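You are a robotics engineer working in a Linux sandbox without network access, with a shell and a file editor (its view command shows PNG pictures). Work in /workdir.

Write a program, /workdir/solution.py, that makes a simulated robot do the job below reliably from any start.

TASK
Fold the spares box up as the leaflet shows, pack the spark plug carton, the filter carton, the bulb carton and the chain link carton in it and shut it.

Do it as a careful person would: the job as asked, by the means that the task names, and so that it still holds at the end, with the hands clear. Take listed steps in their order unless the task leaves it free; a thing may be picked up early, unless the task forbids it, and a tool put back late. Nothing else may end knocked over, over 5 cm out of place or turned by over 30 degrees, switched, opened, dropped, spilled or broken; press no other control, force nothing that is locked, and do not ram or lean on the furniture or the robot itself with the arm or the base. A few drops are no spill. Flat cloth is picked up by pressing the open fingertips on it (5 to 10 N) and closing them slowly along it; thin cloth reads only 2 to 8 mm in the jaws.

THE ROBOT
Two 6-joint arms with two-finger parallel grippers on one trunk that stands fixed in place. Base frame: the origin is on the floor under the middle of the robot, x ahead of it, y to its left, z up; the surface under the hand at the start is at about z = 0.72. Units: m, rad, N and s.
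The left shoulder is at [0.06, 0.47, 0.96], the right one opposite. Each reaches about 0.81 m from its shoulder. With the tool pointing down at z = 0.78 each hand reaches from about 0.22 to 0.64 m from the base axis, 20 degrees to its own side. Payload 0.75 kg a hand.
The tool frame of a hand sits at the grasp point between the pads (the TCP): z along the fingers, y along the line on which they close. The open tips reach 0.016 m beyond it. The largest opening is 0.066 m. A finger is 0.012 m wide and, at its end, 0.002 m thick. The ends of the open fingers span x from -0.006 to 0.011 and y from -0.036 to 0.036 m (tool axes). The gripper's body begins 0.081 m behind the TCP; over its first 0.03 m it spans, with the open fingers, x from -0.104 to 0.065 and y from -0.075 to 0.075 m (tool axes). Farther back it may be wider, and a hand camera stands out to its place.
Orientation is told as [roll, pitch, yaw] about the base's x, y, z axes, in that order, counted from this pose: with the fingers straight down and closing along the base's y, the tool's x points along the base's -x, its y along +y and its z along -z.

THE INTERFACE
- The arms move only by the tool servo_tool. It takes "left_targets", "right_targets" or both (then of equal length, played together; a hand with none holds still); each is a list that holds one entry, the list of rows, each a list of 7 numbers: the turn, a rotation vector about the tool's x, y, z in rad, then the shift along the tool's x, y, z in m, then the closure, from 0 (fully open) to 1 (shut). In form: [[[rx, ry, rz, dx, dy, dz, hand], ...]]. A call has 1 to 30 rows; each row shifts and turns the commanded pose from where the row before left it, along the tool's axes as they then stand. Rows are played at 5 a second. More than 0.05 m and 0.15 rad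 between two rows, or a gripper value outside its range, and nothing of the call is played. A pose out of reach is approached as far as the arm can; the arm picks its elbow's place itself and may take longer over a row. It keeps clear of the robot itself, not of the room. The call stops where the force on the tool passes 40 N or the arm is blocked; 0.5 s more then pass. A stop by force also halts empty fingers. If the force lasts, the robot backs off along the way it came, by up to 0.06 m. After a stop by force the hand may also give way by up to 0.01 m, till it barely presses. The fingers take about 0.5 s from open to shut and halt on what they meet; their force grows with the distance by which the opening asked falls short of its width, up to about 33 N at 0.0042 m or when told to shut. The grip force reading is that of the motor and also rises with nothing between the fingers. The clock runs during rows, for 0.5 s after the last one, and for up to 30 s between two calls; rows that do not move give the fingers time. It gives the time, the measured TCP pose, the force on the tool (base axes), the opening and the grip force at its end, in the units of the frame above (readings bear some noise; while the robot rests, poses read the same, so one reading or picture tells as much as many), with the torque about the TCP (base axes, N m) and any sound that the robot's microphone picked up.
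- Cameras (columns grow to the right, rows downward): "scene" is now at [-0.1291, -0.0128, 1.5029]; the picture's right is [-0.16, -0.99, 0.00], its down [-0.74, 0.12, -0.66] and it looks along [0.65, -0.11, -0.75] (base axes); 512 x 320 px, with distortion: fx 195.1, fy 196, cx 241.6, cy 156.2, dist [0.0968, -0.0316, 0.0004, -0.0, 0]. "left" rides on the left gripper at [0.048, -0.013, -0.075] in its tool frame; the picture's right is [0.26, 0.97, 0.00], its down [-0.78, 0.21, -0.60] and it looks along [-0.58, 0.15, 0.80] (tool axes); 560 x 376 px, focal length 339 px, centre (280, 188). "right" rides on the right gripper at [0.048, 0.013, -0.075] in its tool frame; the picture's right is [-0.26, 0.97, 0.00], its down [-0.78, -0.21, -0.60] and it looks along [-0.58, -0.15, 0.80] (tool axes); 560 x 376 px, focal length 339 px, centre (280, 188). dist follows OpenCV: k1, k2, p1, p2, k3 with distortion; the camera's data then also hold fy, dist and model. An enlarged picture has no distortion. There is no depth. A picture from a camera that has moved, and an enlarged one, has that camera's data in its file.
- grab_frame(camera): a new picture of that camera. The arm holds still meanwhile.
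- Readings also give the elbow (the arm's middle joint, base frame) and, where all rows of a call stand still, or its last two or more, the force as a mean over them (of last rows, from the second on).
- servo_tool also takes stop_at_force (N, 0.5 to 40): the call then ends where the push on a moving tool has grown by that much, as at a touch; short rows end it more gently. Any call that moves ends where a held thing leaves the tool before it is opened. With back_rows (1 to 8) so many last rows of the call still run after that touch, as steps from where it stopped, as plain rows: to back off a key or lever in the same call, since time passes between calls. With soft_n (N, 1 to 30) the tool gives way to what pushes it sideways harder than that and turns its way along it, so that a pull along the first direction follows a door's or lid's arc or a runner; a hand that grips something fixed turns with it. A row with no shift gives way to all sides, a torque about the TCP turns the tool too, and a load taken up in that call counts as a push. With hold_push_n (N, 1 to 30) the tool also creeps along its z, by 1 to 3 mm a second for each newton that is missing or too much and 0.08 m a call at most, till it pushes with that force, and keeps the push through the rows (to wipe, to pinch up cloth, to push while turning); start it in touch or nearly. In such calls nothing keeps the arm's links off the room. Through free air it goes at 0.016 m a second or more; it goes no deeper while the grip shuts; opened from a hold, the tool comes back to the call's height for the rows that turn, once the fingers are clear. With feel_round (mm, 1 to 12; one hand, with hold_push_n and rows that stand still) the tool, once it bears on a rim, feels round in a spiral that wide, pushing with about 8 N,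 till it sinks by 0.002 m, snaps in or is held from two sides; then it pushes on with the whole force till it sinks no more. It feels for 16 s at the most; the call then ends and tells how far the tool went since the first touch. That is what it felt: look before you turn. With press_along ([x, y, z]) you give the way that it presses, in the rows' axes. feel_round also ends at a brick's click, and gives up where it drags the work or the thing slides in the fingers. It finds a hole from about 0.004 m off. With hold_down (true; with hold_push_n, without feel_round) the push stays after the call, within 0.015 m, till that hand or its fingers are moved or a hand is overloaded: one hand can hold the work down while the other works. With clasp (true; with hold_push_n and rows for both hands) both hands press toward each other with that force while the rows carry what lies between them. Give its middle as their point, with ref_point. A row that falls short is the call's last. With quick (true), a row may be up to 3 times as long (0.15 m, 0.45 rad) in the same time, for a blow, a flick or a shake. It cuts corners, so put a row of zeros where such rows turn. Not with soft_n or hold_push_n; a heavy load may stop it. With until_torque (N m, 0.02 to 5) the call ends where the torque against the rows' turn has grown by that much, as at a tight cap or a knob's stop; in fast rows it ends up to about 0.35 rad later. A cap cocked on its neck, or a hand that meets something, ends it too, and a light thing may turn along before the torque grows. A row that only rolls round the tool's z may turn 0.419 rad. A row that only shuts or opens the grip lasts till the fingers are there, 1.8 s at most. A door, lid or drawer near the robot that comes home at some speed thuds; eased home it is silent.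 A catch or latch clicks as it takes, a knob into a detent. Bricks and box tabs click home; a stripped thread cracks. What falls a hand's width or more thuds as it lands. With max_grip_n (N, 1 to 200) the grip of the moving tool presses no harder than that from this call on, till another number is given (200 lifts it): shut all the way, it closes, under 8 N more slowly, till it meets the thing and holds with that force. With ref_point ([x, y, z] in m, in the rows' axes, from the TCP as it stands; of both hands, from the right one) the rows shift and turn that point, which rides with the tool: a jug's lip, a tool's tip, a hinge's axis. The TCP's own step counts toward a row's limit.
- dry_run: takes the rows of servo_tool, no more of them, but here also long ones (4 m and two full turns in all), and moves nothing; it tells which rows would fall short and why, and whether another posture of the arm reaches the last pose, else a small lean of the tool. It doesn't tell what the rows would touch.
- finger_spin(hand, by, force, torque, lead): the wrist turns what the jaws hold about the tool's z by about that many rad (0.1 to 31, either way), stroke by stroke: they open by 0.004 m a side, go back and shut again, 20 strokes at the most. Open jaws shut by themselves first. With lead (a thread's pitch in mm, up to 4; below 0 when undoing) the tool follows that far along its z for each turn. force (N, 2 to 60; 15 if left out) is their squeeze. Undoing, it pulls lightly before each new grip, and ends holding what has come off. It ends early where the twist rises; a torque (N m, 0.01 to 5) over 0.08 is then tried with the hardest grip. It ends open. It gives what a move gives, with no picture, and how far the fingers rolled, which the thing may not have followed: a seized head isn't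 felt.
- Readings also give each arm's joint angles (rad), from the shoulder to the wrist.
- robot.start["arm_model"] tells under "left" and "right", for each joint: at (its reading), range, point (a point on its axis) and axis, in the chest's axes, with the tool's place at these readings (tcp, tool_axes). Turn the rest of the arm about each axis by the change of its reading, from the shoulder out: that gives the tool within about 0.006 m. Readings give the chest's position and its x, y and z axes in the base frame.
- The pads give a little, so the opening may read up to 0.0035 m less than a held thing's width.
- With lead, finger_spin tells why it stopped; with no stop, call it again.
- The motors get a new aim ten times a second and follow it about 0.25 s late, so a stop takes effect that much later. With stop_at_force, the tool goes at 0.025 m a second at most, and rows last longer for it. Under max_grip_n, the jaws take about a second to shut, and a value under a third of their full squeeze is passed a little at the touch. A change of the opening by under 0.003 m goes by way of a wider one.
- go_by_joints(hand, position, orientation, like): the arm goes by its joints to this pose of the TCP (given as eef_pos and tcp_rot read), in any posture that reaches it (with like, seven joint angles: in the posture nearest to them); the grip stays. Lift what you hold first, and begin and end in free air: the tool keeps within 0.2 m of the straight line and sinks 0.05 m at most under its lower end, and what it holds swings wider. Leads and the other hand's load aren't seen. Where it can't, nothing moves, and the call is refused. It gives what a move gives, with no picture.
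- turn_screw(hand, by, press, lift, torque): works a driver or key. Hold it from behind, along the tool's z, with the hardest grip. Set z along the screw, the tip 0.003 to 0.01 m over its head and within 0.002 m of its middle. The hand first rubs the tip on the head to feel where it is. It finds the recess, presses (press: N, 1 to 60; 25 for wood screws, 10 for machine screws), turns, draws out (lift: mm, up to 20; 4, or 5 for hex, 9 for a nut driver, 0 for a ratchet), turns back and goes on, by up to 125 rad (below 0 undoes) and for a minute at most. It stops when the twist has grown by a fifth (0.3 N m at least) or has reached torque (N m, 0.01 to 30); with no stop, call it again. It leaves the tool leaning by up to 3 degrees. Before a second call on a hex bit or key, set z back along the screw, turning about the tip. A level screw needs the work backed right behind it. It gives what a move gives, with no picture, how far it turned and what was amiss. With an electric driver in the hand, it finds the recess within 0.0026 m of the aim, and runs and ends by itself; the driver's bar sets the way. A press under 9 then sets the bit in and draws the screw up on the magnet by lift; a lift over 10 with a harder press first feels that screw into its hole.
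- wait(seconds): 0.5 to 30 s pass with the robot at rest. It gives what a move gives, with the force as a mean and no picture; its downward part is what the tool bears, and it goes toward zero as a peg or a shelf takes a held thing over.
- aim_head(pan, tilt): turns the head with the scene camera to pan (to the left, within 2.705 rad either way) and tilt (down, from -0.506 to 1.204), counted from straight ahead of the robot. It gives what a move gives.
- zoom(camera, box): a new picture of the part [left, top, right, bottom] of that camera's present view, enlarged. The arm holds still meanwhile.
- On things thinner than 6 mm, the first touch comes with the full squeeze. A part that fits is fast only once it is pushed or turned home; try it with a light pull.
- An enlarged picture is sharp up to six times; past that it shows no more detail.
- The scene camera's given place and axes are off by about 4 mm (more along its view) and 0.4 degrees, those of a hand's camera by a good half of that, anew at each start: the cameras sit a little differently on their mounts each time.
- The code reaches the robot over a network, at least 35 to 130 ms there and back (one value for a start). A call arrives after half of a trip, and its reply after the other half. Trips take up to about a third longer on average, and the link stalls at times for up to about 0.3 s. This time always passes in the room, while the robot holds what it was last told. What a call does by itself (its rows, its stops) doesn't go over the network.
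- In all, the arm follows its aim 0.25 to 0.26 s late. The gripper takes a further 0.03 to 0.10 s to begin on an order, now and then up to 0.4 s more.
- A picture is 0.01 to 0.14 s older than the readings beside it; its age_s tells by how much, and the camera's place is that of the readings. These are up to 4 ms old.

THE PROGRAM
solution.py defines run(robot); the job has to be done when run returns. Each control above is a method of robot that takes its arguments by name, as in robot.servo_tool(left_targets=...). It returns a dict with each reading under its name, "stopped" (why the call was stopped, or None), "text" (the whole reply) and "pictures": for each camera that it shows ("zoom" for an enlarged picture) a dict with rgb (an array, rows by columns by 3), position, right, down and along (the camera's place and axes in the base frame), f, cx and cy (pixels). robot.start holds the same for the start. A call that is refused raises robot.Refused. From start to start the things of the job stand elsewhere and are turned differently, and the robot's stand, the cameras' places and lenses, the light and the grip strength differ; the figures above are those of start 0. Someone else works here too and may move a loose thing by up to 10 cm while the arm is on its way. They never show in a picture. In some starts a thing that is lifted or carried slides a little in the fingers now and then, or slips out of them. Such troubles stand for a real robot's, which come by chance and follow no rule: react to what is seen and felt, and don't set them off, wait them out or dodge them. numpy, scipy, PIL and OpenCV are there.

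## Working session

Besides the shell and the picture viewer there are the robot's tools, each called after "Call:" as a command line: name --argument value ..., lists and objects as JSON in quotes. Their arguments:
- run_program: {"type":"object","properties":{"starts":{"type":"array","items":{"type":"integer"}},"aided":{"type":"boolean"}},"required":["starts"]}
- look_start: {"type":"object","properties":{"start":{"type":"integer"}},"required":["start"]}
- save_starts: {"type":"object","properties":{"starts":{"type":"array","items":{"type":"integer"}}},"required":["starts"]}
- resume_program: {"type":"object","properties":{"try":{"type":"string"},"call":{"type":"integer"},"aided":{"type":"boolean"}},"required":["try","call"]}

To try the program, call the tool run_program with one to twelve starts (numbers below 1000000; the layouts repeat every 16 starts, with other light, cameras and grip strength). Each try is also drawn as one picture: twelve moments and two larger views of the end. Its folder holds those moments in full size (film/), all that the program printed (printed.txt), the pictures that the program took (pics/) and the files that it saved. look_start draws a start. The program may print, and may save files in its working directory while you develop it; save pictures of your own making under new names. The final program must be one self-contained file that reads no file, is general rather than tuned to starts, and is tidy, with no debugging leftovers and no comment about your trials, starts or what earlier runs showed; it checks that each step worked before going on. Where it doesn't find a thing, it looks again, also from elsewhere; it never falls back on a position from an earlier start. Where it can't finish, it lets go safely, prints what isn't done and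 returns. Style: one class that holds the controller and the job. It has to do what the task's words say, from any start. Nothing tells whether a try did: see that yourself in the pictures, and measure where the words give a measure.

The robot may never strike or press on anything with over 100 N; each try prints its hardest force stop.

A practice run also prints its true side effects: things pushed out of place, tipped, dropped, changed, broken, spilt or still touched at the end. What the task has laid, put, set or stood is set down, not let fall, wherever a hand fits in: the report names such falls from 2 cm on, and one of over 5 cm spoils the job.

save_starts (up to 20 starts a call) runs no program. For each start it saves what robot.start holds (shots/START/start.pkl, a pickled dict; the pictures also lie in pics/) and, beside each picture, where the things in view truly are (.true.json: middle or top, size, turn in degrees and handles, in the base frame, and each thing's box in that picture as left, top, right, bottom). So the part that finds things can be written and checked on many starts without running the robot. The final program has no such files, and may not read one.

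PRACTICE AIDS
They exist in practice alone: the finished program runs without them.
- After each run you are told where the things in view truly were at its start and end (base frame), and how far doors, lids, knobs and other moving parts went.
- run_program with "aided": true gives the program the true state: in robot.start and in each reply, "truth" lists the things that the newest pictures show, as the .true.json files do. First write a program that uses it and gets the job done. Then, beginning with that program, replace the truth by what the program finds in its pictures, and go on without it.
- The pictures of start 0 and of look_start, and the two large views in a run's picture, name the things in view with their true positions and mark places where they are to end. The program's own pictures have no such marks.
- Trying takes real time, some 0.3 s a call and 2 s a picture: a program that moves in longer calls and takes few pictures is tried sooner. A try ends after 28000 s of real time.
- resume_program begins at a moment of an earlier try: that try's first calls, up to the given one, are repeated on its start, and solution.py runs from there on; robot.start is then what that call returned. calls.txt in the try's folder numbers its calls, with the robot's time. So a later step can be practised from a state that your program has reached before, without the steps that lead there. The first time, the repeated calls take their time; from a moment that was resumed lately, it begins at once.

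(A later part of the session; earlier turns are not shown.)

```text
293 t975 folded, clicks 2
297 t986 pack [] [340. -59. 184.] moved [-2. -1. -0.] be+84 | q804 [3. 1. 0.] be+-71
300 t998 top46
306 t1022 SLIDE chain link [69.3 57.4] [54. 45.  0.] 4.0
311 t1030 chain link [] [340. -59. 184.] moved [-3. -1. -0.]  | q665 [2. 1. 0.] be+-70
330 t1076 filter [30.8] [340. -59. 184.] moved [-2. -1. -0.]  | q672 [2. 1. 0.] be+-70
349 t1123 bulb [26.2] [340. -59. 184.] moved [-2. -1. -0.]  | q673 [2. 1. 0.] be+-70
370 t1180 spark plug [25.1] [339. -58. 185.] moved [-3. -0.  1.]  | q668 [ 1.  1. -0.] be+-70
388 t1220 bulb [26.2] [339. -58. 185.] moved [-1. -1.  0.] w+110 | q792 [ 2.  1. -0.] be+-70
409 t1277 chain link [28.9] [342. -65. 184.] moved [ 1. -8. -1.] w+101 | q671 [1. 1. 0.] be+-70
412 t1288 TEST SPOILED SHUT
439 t1354 shut the lid [65.7, 54.0, 32.3, 36.5, 54.3] [340. -50. 186.] moved [-3. 14.  2.] bac51 lid47 | q611 [ 2.  1. -0.] be+-66
470 t1433 shut the lid [64.2, 53.6, 31.9, 35.7, 43.7] [404.  64. 174.] moved [ 62. 113. -12.] bac35 lid39 tuc61 | q547 [1. 0. 0.] be+-65 be--12
473 t1447 shut the lid [] [404.  64. 174.] moved [-1. -0. -0.]  | q652 [1. 0. 1.] tuc7 be+-65
490 t1512 move [8.4] [362. -67. 184.] moved [0. 1. 0.]  | q668 [ 1.  2. -0.] be+-69
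519 t1562 FAILED shut the lid [65.0, 53.6, 29.6]
524 t1579 shut the lid [65.0, 53.6, 29.6] [388.  62. 174.] moved [ 25. 127. -10.] bac47 lid41 | q371 [-0. -9.  1.] bac27 lid-32 tuc18 be+-57 w-11
571 t1705 FAILED shut the lid [65.0, 53.6, 30.0]
Not done: shutting the box (the lid does not stay shut).

start 67: the program ran to its end; ended at 1660 s after 568 calls; force stops 2, the hardest at 43 N; side effects: none; picture: runs/063_start67/film.png
truly, at the start (base frame, m): spares box middle [0.29, -0.215, 0.721], turned 115.0 degrees; spark plug carton middle [0.428, 0.02, 0.731], turned 77.0 degrees; spares box inside top [0.288, -0.215, 0.723], turned 115.0 degrees; filter carton middle [0.569, 0.17, 0.731], turned 24.0 degrees; bulb carton middle [0.472, 0.201, 0.73], turned -152.0 degrees; chain link carton middle [0.348, 0.043, 0.729], turned -70.0 degrees; spares box right front ear middle [0.331, -0.073, 0.721], turned to -0.0 degrees (shut 90.0, open 0.0); spares box front wall middle [0.376, -0.174, 0.721], turned to -0.0 degrees (shut 90.0, open 0.0); spares box wall top middle [0.401, -0.162, 0.721], turned to -0.0 degrees (shut 90.0, open 0.0); spares box right side middle [0.243, -0.114, 0.721], turned to 0.0 degrees (shut 90.0, open 0.0); spares box inner wall middle [0.426, -0.151, 0.721], turned to 0.0 degrees (shut 90.0, open 0.0); spares box left front ear middle [0.425, -0.273, 0.721], turned to -0.0 degrees (shut 90.0, open 0.0); spares box back wall middle [0.203, -0.255, 0.721], turned to -0.0 degrees (shut 90.0, open 0.0); spares box left side middle [0.337, -0.315, 0.721], turned to 0.0 degrees (shut 90.0, open 0.0); spares box left back ear middle [0.251, -0.355, 0.721], turned to 0.0 degrees (shut 90.0, open 0.0); box leaflet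 middle [0.676, 0.053, 0.853], turned -135.0 degrees
truly, at the end (base frame, m): spares box middle [0.444, -0.009, 0.768], turned 152.0 degrees; spark plug carton middle [0.373, 0.002, 0.739], turned 62.0 degrees; spares box inside top [0.442, -0.01, 0.77], turned 152.0 degrees; filter carton middle [0.425, -0.041, 0.782], turned -107.0 degrees; bulb carton middle [0.399, -0.039, 0.766], turned 72.0 degrees; chain link carton middle [0.403, 0.005, 0.753], turned -112.0 degrees; spares box wall top middle [0.453, 0.064, 0.809], turned to 82.9 degrees (shut 90.0, open 0.0); spares box right front ear middle [0.422, 0.081, 0.757], turned to 89.6 degrees (shut 90.0, open 0.0); spares box front wall middle [0.466, 0.061, 0.789], turned to 89.4 degrees (shut 90.0, open 0.0); spares box inner wall middle [0.462, 0.055, 0.789], turned to 96.2 degrees (shut 90.0, open 0.0)
truly, parts that move: spares box right front ear turns from 90 (shut) to 0 (open) degrees: -0 at the start, -1.6 to 143.1 on the way, 89.6 at the end; spares box front wall turns from 90 (shut) to 0 (open) degrees: -0 at the start, -0 to 93.4 on the way, 89.4 at the end; spares box wall top turns from 90 (shut) to 0 (open) degrees: -0 at the start, -0.8 to 96.2 on the way, 82.9 at the end; spares box right side turns from 90 (shut) to 0 (open) degrees: 0 at the start, 0 to 137.3 on the way, 89 at the end; spares box inner wall turns from 90 (shut) to 0 (open) degrees: 0 at the start, -0.9 to 110.6 on the way, 96.2 at the end; spares box left front ear turns from 90 (shut) to 0 (open) degrees: -0 at the start, -1.1 to 146 on the way, 89.6 at the end; spares box back wall turns from 90 (shut) to 0 (open) degrees: -0 at the start, -1.3 to 90.8 on the way, 37.9 at the end; spares box left side turns from 90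 (shut) to 0 (open) degrees: 0 at the start, 0 to 136 on the way, 89 at the end
37 t80 cal True [-0.   3.1  0.9] 0.37 0.57
124 t333 FAILED fold in an ear []
224 t676 FAILED fold in a wing []
280 t892 folded, clicks 2
286 t915 top46
290 t930 SLIDE chain link [-39.4 -21.8] [-28. -10.   0.] 3.0
392 t1174 TEST SPOILED SHUT
450 t1315 shut the lid [64.9, 53.8, 32.0, 35.9, 43.9] [320.  58. 184.] moved [ -2. 125.  -4.] bac37 lid34 tuc55 be-86 | q538 [-2. -7. -0.] bac7 lid-5 tuc32 be+11
500 t1448 FAILED shut the lid [64.9, 53.1, 29.4]
550 t1570 FAILED shut the lid [64.9, 53.6, 29.9]
556 t1587 shut the lid [64.9, 53.6, 29.9] [444.  -6. 153.] moved [117.  78. -27.] bac38 lid35 tuc55 | q212 [-16.   2.   3.] bac52 lid23 tuc19 w--15
559 t1601 shut the lid [] [444.  -6. 153.] moved [16. -2. -3.] inn96 | q348 [-13.   8.  -0.] bac55 lid53 tuc-18 w+-14 w--13
562 t1620 shut the lid [] [444.  -6. 153.] moved [13. -8.  0.] w+11 | q191 [14. 14. 12.] lid19 tuc43 be--5
566 t1641 shut the lid [] [444.  -6. 153.] moved [-14. -14. -12.] inn100 w+96 | q283 [10. 17. 13.] lid57 tuc9 be--90
Not done: shutting the box (the box is not to be seen well).

start 68: the program ran to its end; ended at 1252 s after 362 calls; force stops 2, the hardest at 50 N; side effects: none; picture: runs/063_start68/film.png
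truly, at the start (base frame, m): spares box middle [0.362, -0.111, 0.721], turned 105.0 degrees; spark plug carton middle [0.506, 0.091, 0.731], turned -42.0 degrees; spares box inside top [0.36, -0.111, 0.723], turned 105.0 degrees; filter carton middle [0.537, 0.165, 0.731], turned 7.0 degrees; bulb carton middle [0.633, 0.23, 0.73], turned 145.0 degrees; chain link carton middle [0.716, 0.31, 0.729], turned 42.0 degrees; spares box back wall middle [0.269, -0.135, 0.721], turned to -0.0 degrees (shut 90.0, open 0.0); spares box right side middle [0.334, -0.004, 0.721], turned to 0.0 degrees (shut 90.0, open 0.0); spares box left side middle [0.39, -0.218, 0.721], turned to -0.0 degrees (shut 90.0, open 0.0); spares box front wall middle [0.455, -0.086, 0.721], turned to -0.0 degrees (shut 90.0, open 0.0); spares box right back ear middle [0.242, -0.028, 0.721], turned to 0.0 degrees (shut 90.0, open 0.0); spares box left back ear middle [0.298, -0.242, 0.721], turned to 0.0 degrees (shut 90.0, open 0.0); spares box wall top middle [0.481, -0.08, 0.721], turned to -0.0 degrees (shut 90.0, open 0.0); spares box lid middle [0.182, -0.158, 0.721], turned to -0.0 degrees (shut 90.0, open 0.0); spares box right front ear middle [0.428, 0.021, 0.721], turned to -0.0 degrees (shut 90.0, open 0.0); spares box left front ear middle [0.484, -0.193, 0.721], turned to -0.0 degrees (shut 90.0, open 0.0)
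truly, at the end (base frame, m): spares box middle [0.411, -0.282, 0.722], turned -30.0 degrees; spark plug carton middle [0.506, 0.091, 0.731], turned -42.0 degrees; spares box inside top [0.412, -0.28, 0.723], turned -30.0 degrees; filter carton middle [0.537, 0.165, 0.731], turned 7.0 degrees; bulb carton middle [0.633, 0.23, 0.73], turned 145.0 degrees; chain link carton middle [0.716, 0.31, 0.729], turned 42.0 degrees; spares box inner wall middle [0.352, -0.384, 0.77], turned to 20.5 degrees (shut 90.0, open 0.0); spares box wall top middle [0.353, -0.383, 0.743], turned to 48.7 degrees (shut 90.0, open 0.0); spares box right front ear middle [0.429, -0.374, 0.75], turned to 83.2 degrees (shut 90.0, open 0.0); spares box front wall middle [0.364, -0.363, 0.731], turned to 22.0 degrees (shut 90.0, open 0.0); spares box left front ear middle [0.32, -0.313, 0.751], turned to 81.8 degrees (shut 90.0, open 0.0); spares box right side middle [0.489, -0.326, 0.745], turned to 81.4 degrees (shut 90.0, open 0.0)
truly, parts that move: spares box back wall turns from 90 (shut) to 0 (open) degrees: -0 at the start, -1.4 to 0.3 on the way, -0 at the end; spares box right side turns from 90 (shut) to 0 (open) degrees: 0 at the start, 0 to 136.7 on the way, 81.4 at the end; spares box left side turns from 90 (shut) to 0 (open) degrees: -0 at the start, -0 to 135.6 on the way, 78.6 at the end; spares box front wall turns from 90 (shut) to 0 (open) degrees: -0 at the start, -0 to 97.3 on the way, 22 at the end; spares box right back ear turns from 90 (shut) to 0 (open) degrees: 0 at the start, -4 to 142.5 on the way, 83.5 at the end; spares box left back ear turns from 90 (shut) to 0 (open) degrees: 0 at the start, -3.4 to 141.3 on the way, 81.8 at the end; spares box wall top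 turns from 90 (shut) to 0 (open) degrees: -0 at the start, -0 to 93.4 on the way, 48.7 at the end; spares box lid turns from 90 (shut) to 0 (open) degrees: -0 at the start, -0.4 to 0.1 on the way, -0 at the end
40 t96 cal True [-3.4  6.4  0.4] 0.25 0.31
173 t546 FAILED fold the inner wall over [1.8, 64.4]
209 t669 FAILED fold the inner wall over [1.8]
223 t709 FAILED fold the inner wall over [1.8, 2.7]
260 t858 FAILED fold the inner wall over [2.3, 2.7]
288 t978 FAILED fold the inner wall over [1.8, 2.6]
321 t1100 FAILED fold the inner wall over [2.2, 2.7]
353 t1223 FAILED fold the inner wall over [1.8, 2.7]
Not done: folding the box, packing the cartons, shutting the box (dev stop).

start 69: the program ran to its end; ended at 1523 s after 522 calls; force stops 0; side effects: none; picture: runs/063_start69/film.png
truly, at the start (base frame, m): spares box middle [0.322, -0.216, 0.721], turned 113.0 degrees; spark plug carton middle [0.456, -0.023, 0.731], turned 132.0 degrees; spares box inside top [0.32, -0.216, 0.723], turned 113.0 degrees; filter carton middle [0.522, 0.071, 0.731], turned -119.0 degrees; bulb carton middle [0.657, 0.146, 0.73], turned -105.0 degrees; chain link carton middle [0.553, -0.005, 0.729], turned -45.0 degrees; spares box right front ear middle [0.368, -0.076, 0.721], turned to -0.0 degrees (shut 90.0, open 0.0); spares box right side middle [0.278, -0.114, 0.721], turned to -0.0 degrees (shut 90.0, open 0.0); spares box front wall middle [0.41, -0.178, 0.721], turned to -0.0 degrees (shut 90.0, open 0.0); spares box wall top middle [0.435, -0.167, 0.721], turned to -0.0 degrees (shut 90.0, open 0.0); spares box back wall middle [0.233, -0.253, 0.721], turned to -0.0 degrees (shut 90.0, open 0.0); spares box inner wall middle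 [0.46, -0.157, 0.721], turned to -0.0 degrees (shut 90.0, open 0.0); spares box left side middle [0.365, -0.317, 0.721], turned to -0.0 degrees (shut 90.0, open 0.0); spares box left front ear middle [0.454, -0.279, 0.721], turned to -0.0 degrees (shut 90.0, open 0.0); spares box left back ear middle [0.277, -0.354, 0.721], turned to 0.0 degrees (shut 90.0, open 0.0); box leaflet middle [0.746, -0.018, 0.853], turned -135.0 degrees
truly, at the end (base frame, m): spares box middle [0.498, -0.023, 0.808], turned 179.0 degrees; spark plug carton middle [0.484, -0.046, 0.735], turned 89.0 degrees; spares box inside top [0.496, -0.024, 0.808], turned 179.0 degrees; filter carton middle [0.427, -0.041, 0.733], turned -116.0 degrees; bulb carton middle [0.483, -0.068, 0.778], turned -90.0 degrees; chain link carton middle [0.486, -0.023, 0.762], turned -90.0 degrees; spares box left front ear middle [0.476, 0.046, 0.866], turned to 89.6 degrees (shut 90.0, open 0.0); spares box wall top middle [0.451, 0.047, 0.809], turned to 82.0 degrees (shut 90.0, open 0.0); spares box front wall middle [0.475, 0.049, 0.808], turned to 89.5 degrees (shut 90.0, open 0.0); spares box inner wall middle [0.474, 0.042, 0.808], turned to 97.1 degrees (shut 90.0, open 0.0)
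truly, parts that move: spares box right front ear turns from 90 (shut) to 0 (open) degrees: -0 at the start, -2.1 to 141.6 on the way, 89.6 at the end; spares box right side turns from 90 (shut) to 0 (open) degrees: -0 at the start, -0 to 137.5 on the way, 89 at the end; spares box front wall turns from 90 (shut) to 0 (open) degrees: -0 at the start, -0 to 92.7 on the way, 89.5 at the end; spares box wall top turns from 90 (shut) to 0 (open) degrees: -0 at the start, -0 to 89.6 on the way, 82 at the end; spares box back wall turns from 90 (shut) to 0 (open) degrees: -0 at the start, -1.2 to 90.6 on the way, 51.7 at the end; spares box inner wall turns from 90 (shut) to 0 (open) degrees: -0 at the start, -0 to 109.8 on the way, 97.1 at the end; spares box left side turns from 90 (shut) to 0 (open) degrees: -0 at the start, -0 to 136.3 on the way, 88.9 at the end; spares box left front ear turns from 90 (shut) to 0 (open) degrees: -0 at the start, -1.1 to 147.1 on the way, 89.6 at the end
36 t74 cal True [-3.8 -0.5 -0. ] 0.39 0.67
256 t828 folded, clicks 2
263 t850 top46
267 t863 SLIDE spark plug [-123.4  424.5] [ 27. -36.   0.] -1.0
353 t1078 SLIDE bulb [-23.1   6.4] [-44.  11.   0.] -1.0
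397 t1186 TEST SPOILED SHUT
453 t1304 FAILED shut the lid [65.3, 53.4, 29.9]
504 t1436 FAILED shut the lid [64.9, 53.4]
511 t1454 shut the lid [64.9, 53.4] [494. -24. 179.] moved [97. 44. -5.] inn97 bac52 | q205 [-83.   8.  -3.] bac-23 lid25 tuc-6
514 t1470 shut the lid [] [494. -24. 179.] moved [83. -8.  3.] w+21 | q164 [ 30. -12. -11.] bac-15 lid9 be--11 w-19
517 t1487 shut the lid [] [494. -24. 179.] moved [-30.  12.  11.] be+104 w+-2 | q244 [36.  1.  1.] bac-53 lid57 be--12
520 t1504 shut the lid [] [494. -24. 179.] moved [-36.  -1.  -1.] be+86 w+95 | q172 [42.  8.  6.] bac-25 lid27 tuc-5 w+-45 be--80 w--39
Not done: shutting the box (the box is not to be seen well).

start 70: the program ran to its end; ended at 669 s after 204 calls; force stops 0; side effects: none; picture: runs/063_start70/film.png
truly, at the start (base frame, m): spares box middle [0.266, -0.197, 0.721], turned 127.0 degrees; spark plug carton middle [0.312, 0.063, 0.731], turned -61.0 degrees; spares box inside top [0.264, -0.198, 0.723], turned 127.0 degrees; filter carton middle [0.419, 0.125, 0.731], turned 42.0 degrees; bulb carton middle [0.505, 0.263, 0.73], turned -142.0 degrees; chain link carton middle [0.424, 0.223, 0.729], turned -63.0 degrees; spares box front wall middle [0.342, -0.14, 0.721], turned to -0.0 degrees (shut 90.0, open 0.0); spares box wall top middle [0.364, -0.124, 0.721], turned to -0.0 degrees (shut 90.0, open 0.0); spares box inner wall middle [0.386, -0.108, 0.721], turned to 0.0 degrees (shut 90.0, open 0.0); spares box right front ear middle [0.278, -0.05, 0.721], turned to -0.0 degrees (shut 90.0, open 0.0); spares box left front ear middle [0.41, -0.228, 0.721], turned to -0.0 degrees (shut 90.0, open 0.0); spares box right side middle [0.199, -0.109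, 0.721], turned to 0.0 degrees (shut 90.0, open 0.0); spares box left side middle [0.332, -0.286, 0.721], turned to 0.0 degrees (shut 90.0, open 0.0); box leaflet middle [0.613, 0.09, 0.853], turned -138.0 degrees; spares box back wall middle [0.189, -0.255, 0.721], turned to -0.0 degrees (shut 90.0, open 0.0); spares box left back ear middle [0.255, -0.343, 0.721], turned to 0.0 degrees (shut 90.0, open 0.0)
truly, at the end (base frame, m): spares box middle [0.344, -0.366, 0.722], turned 169.0 degrees; spark plug carton middle [0.312, 0.063, 0.731], turned -61.0 degrees; spares box inside top [0.343, -0.367, 0.723], turned 169.0 degrees; filter carton middle [0.419, 0.125, 0.731], turned 42.0 degrees; bulb carton middle [0.505, 0.263, 0.73], turned -142.0 degrees; chain link carton middle [0.424, 0.223, 0.729], turned -63.0 degrees; spares box lid middle [0.309, -0.549, 0.717], turned to -2.1 degrees (shut 90.0, open 0.0); spares box left back ear middle [0.393, -0.448, 0.749], turned to 82.1 degrees (shut 90.0, open 0.0); spares box left lid wing middle [0.407, -0.57, 0.716], turned to 0.1 degrees (shut 90.0, open 0.0); spares box lid flap middle [0.294, -0.633, 0.712], turned to 0.2 degrees (shut 90.0, open 0.0); spares box right back ear middle [0.268, -0.423, 0.75], turned to 85.9 degrees (shut 90.0, open 0.0); spares box back wall middle [0.326, -0.46, 0.721], turned to -1.3 degrees (shut 90.0, open 0.0); spares box right lid wing middle [0.211, -0.533, 0.717], turned to -0.3 degrees (shut 90.0, open 0.0); spares box left side middle [0.432, -0.382, 0.745], turned to 81.7 degrees (shut 90.0, open 0.0); spares box right side middle [0.255, -0.349, 0.746], turned to 81.1 degrees (shut 90.0, open 0.0); spares box left front ear middle [0.417, -0.307, 0.75], turned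 to 83.6 degrees (shut 90.0, open 0.0)
truly, parts that move: spares box front wall turns from 90 (shut) to 0 (open) degrees: -0 at the start, -0 to 84 on the way, 44.3 at the end; spares box wall top turns from 90 (shut) to 0 (open) degrees: -0 at the start, -0 to 1.4 on the way, 1.1 at the end; spares box inner wall turns from 90 (shut) to 0 (open) degrees: 0 at the start, -0.1 to 1.4 on the way, 1.2 at the end; spares box right front ear turns from 90 (shut) to 0 (open) degrees: -0 at the start, -1.1 to 149.3 on the way, 87.6 at the end; spares box left front ear turns from 90 (shut) to 0 (open) degrees: -0 at the start, -1.1 to 141.5 on the way, 83.6 at the end; spares box right side turns from 90 (shut) to 0 (open) degrees: 0 at the start, 0 to 136.3 on the way, 81.1 at the end; spares box left side turns from 90 (shut) to 0 (open) degrees: 0 at the start, 0 to 136.6 on the way, 81.7 at the end; spares box back wall turns from 90 (shut) to 0 (open) degrees: -0 at the start, -8.4 to 0.6 on the way, -1.3 at the end
36 t80 cal True [-2.4  1.3 -0.2] 0.28 0.56
172 t518 FAILED move [1.9]
176 t524 move [1.9] [ 355. -358.  168.] moved [-46. -65.  47.] s-82 | q237 [-2.  4. -8.] s--9 fe--11 be--8
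179 t531 move [] [ 355. -358.  168.] moved [ 2. -4.  8.]  | q797 [ 2.  3. -0.] w+22
186 t570 FAILED move [2.0]
190 t576 move [2.0] [ 342. -365.  169.] moved [-41. -64.  47.] fro44 lid8 w+23 | q165 [ 110.  219. -123.] fro-7 s+-13 be+-12 fe-7
194 t589 move [] [ 342. -365.  169.] moved [-110. -219.  123.] lid-2 be+58 | q210 [ 110.  218. -123.] fro-6 inn-7 s+-19 s--6 be--77
197 t612 move [] [ 342. -365.  169.] moved [-110. -218.  123.] be+86 w+22 w-4 | q264 [ 220.  328. -126.] fro10 inn227 bac26 s+-63 fe+-29 be+-33 be--81
201 t641 move [] [ 342. -365.  169.] moved [-220. -328.  126.] bac3 be+44 be-8 | q242 [ 109.  220. -124.] fro10 fe-5
Not done: folding the box, packing the cartons, shutting the box (the box is not to be seen well).

start 71: the program ran to its end; ended at 1269 s after 430 calls; force stops 1, the hardest at 40 N; side effects: none; picture: runs/063_start71/film.png
truly, at the start (base frame, m): spares box middle [0.363, -0.183, 0.721], turned 166.0 degrees; spark plug carton middle [0.53, 0.109, 0.731], turned -149.0 degrees; spares box inside top [0.363, -0.184, 0.723], turned 166.0 degrees; filter carton middle [0.582, 0.08, 0.731], turned 47.0 degrees; bulb carton middle [0.396, 0.074, 0.73], turned 158.0 degrees; chain link carton middle [0.566, 0.208, 0.729], turned 38.0 degrees; spares box back wall middle [0.34, -0.276, 0.721], turned to -0.0 degrees (shut 90.0, open 0.0); spares box left side middle [0.47, -0.209, 0.721], turned to 0.0 degrees (shut 90.0, open 0.0); spares box front wall middle [0.385, -0.09, 0.721], turned to -0.0 degrees (shut 90.0, open 0.0); spares box right side middle [0.255, -0.157, 0.721], turned to 0.0 degrees (shut 90.0, open 0.0); spares box left back ear middle [0.448, -0.301, 0.721], turned to 0.0 degrees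 (shut 90.0, open 0.0); spares box right back ear middle [0.233, -0.249, 0.721], turned to 0.0 degrees (shut 90.0, open 0.0); spares box wall top middle [0.392, -0.063, 0.721], turned to -0.0 degrees (shut 90.0, open 0.0); spares box left front ear middle [0.493, -0.114, 0.721], turned to -0.0 degrees (shut 90.0, open 0.0); spares box lid middle [0.319, -0.364, 0.721], turned to -0.0 degrees (shut 90.0, open 0.0); spares box right front ear middle [0.278, -0.062, 0.721], turned to -0.0 degrees (shut 90.0, open 0.0)
truly, at the end (base frame, m): spares box middle [0.359, -0.06, 0.721], turned -173.0 degrees; chain link carton middle [0.355, -0.04, 0.732], turned -82.0 degrees
truly, parts that move: spares box back wall turns from 90 (shut) to 0 (open) degrees: -0 at the start, -1.5 to 90.5 on the way, 89.3 at the end; spares box left side turns from 90 (shut) to 0 (open) degrees: 0 at the start, 0 to 137.6 on the way, 89.3 at the end; spares box front wall turns from 90 (shut) to 0 (open) degrees: -0 at the start, -0 to 92.5 on the way, 89.5 at the end; spares box right side turns from 90 (shut) to 0 (open) degrees: 0 at the start, 0 to 137.5 on the way, 89.1 at the end; spares box left back ear turns from 90 (shut) to 0 (open) degrees: 0 at the start, -3.7 to 142.3 on the way, 89.5 at the end; spares box right back ear turns from 90 (shut) to 0 (open) degrees: 0 at the start, -4 to 138.2 on the way, 89.5 at the end; spares box wall top turns from 90 (shut) to 0 (open) degrees: -0 at the start, -0 to 88.6 on the way, 78.1 at the end; spares box left front ear turns from 90 (shut) to 0 (open) degrees: -0 at the start, -1.8 to 147 on the way, 89.6 at the end
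36 t77 cal True [-1.3 -5.4 -0.4] 0.30 0.54
107 t273 FAILED fold in an ear []
265 t848 folded, clicks 2
276 t885 SLIDE bulb [ 41.3 -18. ] [ 39. -18.   0.] 0.0
The box is folded, packed and shut.

start 72: the program ran to its end; ended at 1350 s after 430 calls; force stops 0; side effects: none; picture: runs/063_start72/film.png
truly, at the start (base frame, m): spares box middle [0.368, -0.262, 0.721], turned 147.0 degrees; spark plug carton middle [0.537, 0.105, 0.731], turned 174.0 degrees; spares box inside top [0.367, -0.263, 0.723], turned 147.0 degrees; filter carton middle [0.611, 0.165, 0.731], turned -70.0 degrees; bulb carton middle [0.465, 0.058, 0.73], turned -25.0 degrees; chain link carton middle [0.577, 0.236, 0.729], turned 66.0 degrees; spares box front wall middle [0.42, -0.182, 0.721], turned to -0.0 degrees (shut 90.0, open 0.0); spares box right side middle [0.275, -0.201, 0.721], turned to 0.0 degrees (shut 90.0, open 0.0); spares box wall top middle [0.435, -0.159, 0.721], turned to -0.0 degrees (shut 90.0, open 0.0); spares box right front ear middle [0.329, -0.12, 0.721], turned to -0.0 degrees (shut 90.0, open 0.0); spares box inner wall middle [0.45, -0.137, 0.721], turned to 0.0 degrees (shut 90.0, open 0.0); spares box back wall middle [0.315, -0.342, 0.721], turned to -0.0 degrees (shut 90.0, open 0.0); spares box left side middle [0.46, -0.323, 0.721], turned to 0.0 degrees (shut 90.0, open 0.0); spares box right back ear middle [0.223, -0.281, 0.721], turned to 0.0 degrees (shut 90.0, open 0.0); spares box left front ear middle [0.514, -0.241, 0.721], turned to -0.0 degrees (shut 90.0, open 0.0); spares box left back ear middle [0.407, -0.402, 0.721], turned to 0.0 degrees (shut 90.0, open 0.0)
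truly, at the end (base frame, m): spares box middle [0.448, -0.036, 0.808], turned 175.0 degrees; spark plug carton middle [0.433, -0.049, 0.735], turned 85.0 degrees; spares box inside top [0.446, -0.038, 0.808], turned 175.0 degrees; filter carton middle [0.391, -0.066, 0.733], turned -92.0 degrees; bulb carton middle [0.432, -0.074, 0.761], turned -95.0 degrees; chain link carton middle [0.437, -0.031, 0.762], turned 85.0 degrees; spares box left front ear middle [0.43, 0.034, 0.866], turned to 89.6 degrees (shut 90.0, open 0.0); spares box wall top middle [0.406, 0.037, 0.809], turned to 80.9 degrees (shut 90.0, open 0.0); spares box front wall middle [0.43, 0.038, 0.808], turned to 89.5 degrees (shut 90.0, open 0.0); spares box inner wall middle [0.428, 0.031, 0.808], turned to 98.1 degrees (shut 90.0, open 0.0)
truly, parts that move: spares box front wall turns from 90 (shut) to 0 (open) degrees: -0 at the start, -0 to 93.6 on the way, 89.5 at the end; spares box right side turns from 90 (shut) to 0 (open) degrees: 0 at the start, 0 to 137.3 on the way, 89.1 at the end; spares box wall top turns from 90 (shut) to 0 (open) degrees: -0 at the start, -0 to 90 on the way, 80.9 at the end; spares box right front ear turns from 90 (shut) to 0 (open) degrees: -0 at the start, -1.6 to 140.7 on the way, 89.8 at the end; spares box inner wall turns from 90 (shut) to 0 (open) degrees: 0 at the start, 0 to 110.3 on the way, 98.1 at the end; spares box back wall turns from 90 (shut) to 0 (open) degrees: -0 at the start, -1.3 to 90.6 on the way, 52.2 at the end; spares box left side turns from 90 (shut) to 0 (open) degrees: 0 at the start, 0 to 137.9 on the way, 88.8 at the end; spares box right back ear turns from 90 (shut) to 0 (open) degrees: 0 at the start, -4 to 142.4 on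 the way, 86.5 at the end
34 t75 cal True [ 1.9 -0.1 -0.6] 0.25 0.43
255 t848 folded, clicks 2
268 t901 SLIDE bulb [-14.    6.7] [-46.  25.   0.] 1.0
356 t1132 TEST SPOILED SHUT
409 t1254 FAILED shut the lid [65.0, 49.6]
418 t1282 shut the lid [65.0, 49.6] [450. -36. 174.] moved [ 81.  30. -19.] lid42 w+84 | q150 [ 37. -10.   1.] tuc24
421 t1295 shut the lid [] [450. -36. 174.] moved [-37.  10.  -1.] tuc28 w+-2 | q171 [81. -9. -3.] bac-30 lid40 be+12 be--8
424 t1311 shut the lid [] [450. -36. 174.] moved [-81.   9.   3.] tuc52 | q132 [80. -1. -1.] lid8 be+-8 be--52
428 t1331 shut the lid [] [450. -36. 174.] moved [-80.   1.   1.] tuc67 w+44 | q236 [ 87. -11.   2.] bac-54 lid68 tuc-59 be--83 w--95
Not done: shutting the box (the box is not to be seen well).

start 73: the program ran to its end; ended at 1280 s after 447 calls; force stops 1, the hardest at 43 N; side effects: none; picture: runs/063_start73/film.png
truly, at the start (base frame, m): spares box middle [0.398, -0.249, 0.721], turned 130.0 degrees; spark plug carton middle [0.655, 0.255, 0.731], turned 82.0 degrees; spares box inside top [0.397, -0.25, 0.723], turned 130.0 degrees; filter carton middle [0.399, 0.018, 0.731], turned 152.0 degrees; bulb carton middle [0.585, 0.215, 0.73], turned 141.0 degrees; chain link carton middle [0.505, 0.034, 0.729], turned -133.0 degrees; spares box right side middle [0.327, -0.164, 0.721], turned to 0.0 degrees (shut 90.0, open 0.0); spares box right front ear middle [0.401, -0.101, 0.721], turned to -0.0 degrees (shut 90.0, open 0.0); spares box front wall middle [0.471, -0.187, 0.721], turned to -0.0 degrees (shut 90.0, open 0.0); spares box right back ear middle [0.254, -0.226, 0.721], turned to 0.0 degrees (shut 90.0, open 0.0); spares box back wall middle [0.325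, -0.31, 0.721], turned to -0.0 degrees (shut 90.0, open 0.0); spares box wall top middle [0.492, -0.169, 0.721], turned to -0.0 degrees (shut 90.0, open 0.0); spares box inner wall middle [0.513, -0.151, 0.721], turned to 0.0 degrees (shut 90.0, open 0.0); spares box left side middle [0.47, -0.333, 0.721], turned to 0.0 degrees (shut 90.0, open 0.0); spares box left front ear middle [0.544, -0.27, 0.721], turned to -0.0 degrees (shut 90.0, open 0.0); spares box left back ear middle [0.397, -0.394, 0.721], turned to 0.0 degrees (shut 90.0, open 0.0)
truly, at the end (base frame, m): spares box middle [0.334, -0.103, 0.721], turned -179.0 degrees; spark plug carton middle [0.287, -0.108, 0.734], turned 90.0 degrees; filter carton middle [0.375, -0.1, 0.734], turned 90.0 degrees; bulb carton middle [0.328, -0.135, 0.733], turned 90.0 degrees
truly, parts that move: spares box right side turns from 90 (shut) to 0 (open) degrees: 0 at the start, -0.1 to 136.8 on the way, 89.3 at the end; spares box right front ear turns from 90 (shut) to 0 (open) degrees: -0 at the start, -1.3 to 149.7 on the way, 89.6 at the end; spares box front wall turns from 90 (shut) to 0 (open) degrees: -0 at the start, -0 to 92.6 on the way, 89.4 at the end; spares box right back ear turns from 90 (shut) to 0 (open) degrees: 0 at the start, -3.9 to 145.1 on the way, 89.4 at the end; spares box back wall turns from 90 (shut) to 0 (open) degrees: -0 at the start, -1.3 to 90.6 on the way, 87.4 at the end; spares box wall top turns from 90 (shut) to 0 (open) degrees: -0 at the start, -0 to 95.7 on the way, 82.9 at the end; spares box inner wall turns from 90 (shut) to 0 (open) degrees: 0 at the start, 0 to 110.2 on the way, 96.1 at the end; spares box left side turns from 90 (shut) to 0 (open) degrees: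 0 at the start, 0 to 137.2 on the way, 89.4 at the end
37 t73 cal True [-4.4  2.4  0.7] 0.31 0.52
248 t719 FAILED fold in a wing []
302 t920 folded, clicks 2
313 t957 SLIDE filter [ 9.9 19.7] [11. 35.  0.] -3.0
The box is folded, packed and shut.

start 74: the program ran to its end; ended at 1066 s after 316 calls; force stops 4, the hardest at 57 N; side effects: none; picture: runs/063_start74/film.png
truly, at the start (base frame, m): spares box middle [0.308, -0.108, 0.721], turned 153.0 degrees; spark plug carton middle [0.428, 0.105, 0.731], turned 58.0 degrees; spares box inside top [0.307, -0.11, 0.723], turned 153.0 degrees; filter carton middle [0.488, 0.177, 0.731], turned 163.0 degrees; bulb carton middle [0.56, 0.134, 0.73], turned -32.0 degrees; chain link carton middle [0.531, 0.263, 0.729], turned -117.0 degrees; spares box left side middle [0.407, -0.159, 0.721], turned to 0.0 degrees (shut 90.0, open 0.0); spares box left front ear middle [0.451, -0.072, 0.721], turned to -0.0 degrees (shut 90.0, open 0.0); spares box left back ear middle [0.363, -0.243, 0.721], turned to 0.0 degrees (shut 90.0, open 0.0); spares box front wall middle [0.352, -0.023, 0.721], turned to -0.0 degrees (shut 90.0, open 0.0); spares box wall top middle [0.365, 0.002, 0.721], turned to -0.0 degrees (shut 90.0, open 0.0); spares box back wall middle [0.265, -0.193, 0.721], turned to -0.0 degrees (shut 90.0, open 0.0); spares box inner wall middle [0.377, 0.026, 0.721], turned to 0.0 degrees (shut 90.0, open 0.0); spares box right side middle [0.21, -0.057, 0.721], turned to 0.0 degrees (shut 90.0, open 0.0); spares box left lid wing middle [0.311, -0.322, 0.721], turned to 0.0 degrees (shut 90.0, open 0.0); spares box right front ear middle [0.254, 0.029, 0.721], turned to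 -0.0 degrees (shut 90.0, open 0.0)
truly, at the end (base frame, m): spares box middle [0.333, -0.257, 0.721], turned 33.0 degrees; spark plug carton middle [0.437, 0.197, 0.731], turned 12.0 degrees; spares box inside top [0.332, -0.256, 0.723], turned 33.0 degrees; filter carton middle [0.508, 0.195, 0.731], turned 125.0 degrees; bulb carton middle [0.56, 0.134, 0.73], turned -32.0 degrees; chain link carton middle [0.531, 0.263, 0.729], turned -117.0 degrees; spares box inner wall middle [0.388, -0.342, 0.785], turned to 18.5 degrees (shut 90.0, open 0.0); spares box wall top middle [0.391, -0.346, 0.758], turned to 39.9 degrees (shut 90.0, open 0.0); spares box left front ear middle [0.32, -0.35, 0.75], turned to 84.1 degrees (shut 90.0, open 0.0); spares box front wall middle [0.381, -0.332, 0.738], turned to 44.1 degrees (shut 90.0, open 0.0); spares box left side middle [0.257, -0.306, 0.745], turned to 80.9 degrees (shut 90.0, open 0.0); spares box right front ear middle [0.423, -0.283, 0.75], turned to 84.5 degrees (shut 90.0, open 0.0)
truly, parts that move: spares box left side turns from 90 (shut) to 0 (open) degrees: 0 at the start, 0 to 137.6 on the way, 80.9 at the end; spares box left front ear turns from 90 (shut) to 0 (open) degrees: -0 at the start, -1.8 to 143.3 on the way, 84.1 at the end; spares box left back ear turns from 90 (shut) to 0 (open) degrees: 0 at the start, -3.8 to 146.3 on the way, 86.8 at the end; spares box front wall turns from 90 (shut) to 0 (open) degrees: -0 at the start, -0.1 to 92.2 on the way, 44.1 at the end; spares box wall top turns from 90 (shut) to 0 (open) degrees: -0 at the start, -0.4 to 90.4 on the way, 39.9 at the end; spares box back wall turns from 90 (shut) to 0 (open) degrees: -0 at the start, -1.4 to 4 on the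 way, 0.1 at the end; spares box inner wall turns from 90 (shut) to 0 (open) degrees: 0 at the start, -0.6 to 26.2 on the way, 18.5 at the end; spares box right side turns from 90 (shut) to 0 (open) degrees: 0 at the start, 0 to 137.6 on the way, 81.3 at the end
36 t88 cal True [-1.6 -1.7 -0.3] 0.43 0.67
162 t499 FAILED fold the inner wall over [1.8, 3.5]
175 t540 FAILED fold the inner wall over [1.8, 2.7]
242 t808 FAILED fold the inner wall over [1.8, 2.6]
261 t888 raise the front wall [1.8] [ 339. -108.   -4.] moved [1. 7. 4.] fro46 rim40 bac3 | q738 [2. 0. 0.] fro-9 inn130
270 t922 move [1.8] [ 345. -249.   32.] moved [ 1. -1. -0.]  | q871 [0. 2. 0.] fro-7 inn130
277 t942 FAILED fold the inner wall over []
281 t949 fold the inner wall over [] [ 342. -252.   32.] moved [-3. -5. -0.] be+75 | q867 [0. 2. 0.] fro-6 inn130
288 t979 FAILED fold the inner wall over []
292 t986 fold the inner wall over [] [ 339. -254.   32.] moved [-3. -4. -0.]  | q857 [0. 2. 1.] fro-6 inn130
299 t1014 FAILED fold the inner wall over []
303 t1022 fold the inner wall over [] [ 336. -256.   33.] moved [-3. -4.  0.]  | q844 [ 0.  1. -0.] fro-5 inn130
310 t1048 FAILED fold the inner wall over []
314 t1054 fold the inner wall over [] [ 331. -259.   33.] moved [-5. -4.  0.]  | q832 [0. 2. 0.] fro-5 inn130
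Not done: folding the box, packing the cartons, shutting the box (dev stop).

start 75: the program ran to its end; ended at 1287 s after 399 calls; force stops 0; side effects: none; picture: runs/063_start75/film.png
truly, at the start (base frame, m): spares box middle [0.389, -0.078, 0.721], turned 121.0 degrees; spark plug carton middle [0.49, 0.171, 0.731], turned -122.0 degrees; spares box inside top [0.388, -0.079, 0.723], turned 121.0 degrees; filter carton middle [0.587, 0.135, 0.731], turned 105.0 degrees; bulb carton middle [0.659, 0.181, 0.73], turned 16.0 degrees; chain link carton middle [0.605, 0.259, 0.729], turned -91.0 degrees; spares box right back ear middle [0.251, -0.033, 0.721], turned to 0.0 degrees (shut 90.0, open 0.0); spares box back wall middle [0.307, -0.127, 0.721], turned to -0.0 degrees (shut 90.0, open 0.0); spares box right side middle [0.332, 0.017, 0.721], turned to -0.0 degrees (shut 90.0, open 0.0); spares box lid middle [0.23, -0.174, 0.721], turned to -0.0 degrees (shut 90.0, open 0.0); spares box left back ear middle [0.365, -0.222, 0.721], turned to 0.0 degrees (shut 90.0, open 0.0); spares box right front ear middle [0.416, 0.067, 0.721], turned to -0.0 degrees (shut 90.0, open 0.0); spares box left lid wing middle [0.279, -0.261, 0.721], turned to 0.0 degrees (shut 90.0, open 0.0); spares box front wall middle [0.471, -0.028, 0.721], turned to -0.0 degrees (shut 90.0, open 0.0); spares box left side middle [0.447, -0.172, 0.721], turned to 0.0 degrees (shut 90.0, open 0.0); spares box wall top middle [0.495, -0.014, 0.721], turned to -0.0 degrees (shut 90.0, open 0.0)
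truly, at the end (base frame, m): spares box middle [0.372, -0.038, 0.721], turned -173.0 degrees; spark plug carton middle [0.324, -0.049, 0.734], turned -83.0 degrees; filter carton middle [0.415, -0.031, 0.734], turned 95.0 degrees; bulb carton middle [0.377, -0.074, 0.733], turned -81.0 degrees; chain link carton middle [0.366, -0.022, 0.732], turned -84.0 degrees; spares box wall top middle [0.364, 0.03, 0.77], turned to 79.6 degrees (shut 90.0, open 0.0)
truly, parts that move: spares box right back ear turns from 90 (shut) to 0 (open) degrees: 0 at the start, -3.8 to 141.2 on the way, 89.6 at the end; spares box back wall turns from 90 (shut) to 0 (open) degrees: -0 at the start, -1.1 to 90.5 on the way, 89.8 at the end; spares box right side turns from 90 (shut) to 0 (open) degrees: -0 at the start, -0 to 136.9 on the way, 89.3 at the end; spares box lid turns from 90 (shut) to 0 (open) degrees: -0 at the start, -0.9 to 91.5 on the way, 91.5 at the end; spares box left back ear turns from 90 (shut) to 0 (open) degrees: 0 at the start, -3.3 to 138.3 on the way, 89.6 at the end; spares box right front ear turns from 90 (shut) to 0 (open) degrees: -0 at the start, -1.3 to 148 on the way, 89.6 at the end; spares box left lid wing turns from 90 (shut) to 0 (open) degrees: 0 at the start, 0 to 166 on the way, 94.9 at the end; spares box front wall turns from 90 (shut) to 0 (open) degrees: -0 at the start, -0.1 to 92.9 on the way, 89.5 at the end
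37 t88 cal True [ 0.2 -0.3  0.2] 0.29 0.50
264 t912 folded, clicks 2
276 t957 SLIDE spark plug [ 38.5 -23.2] [ 36. -20.   0.] 0.0
The box is folded, packed and shut.
```

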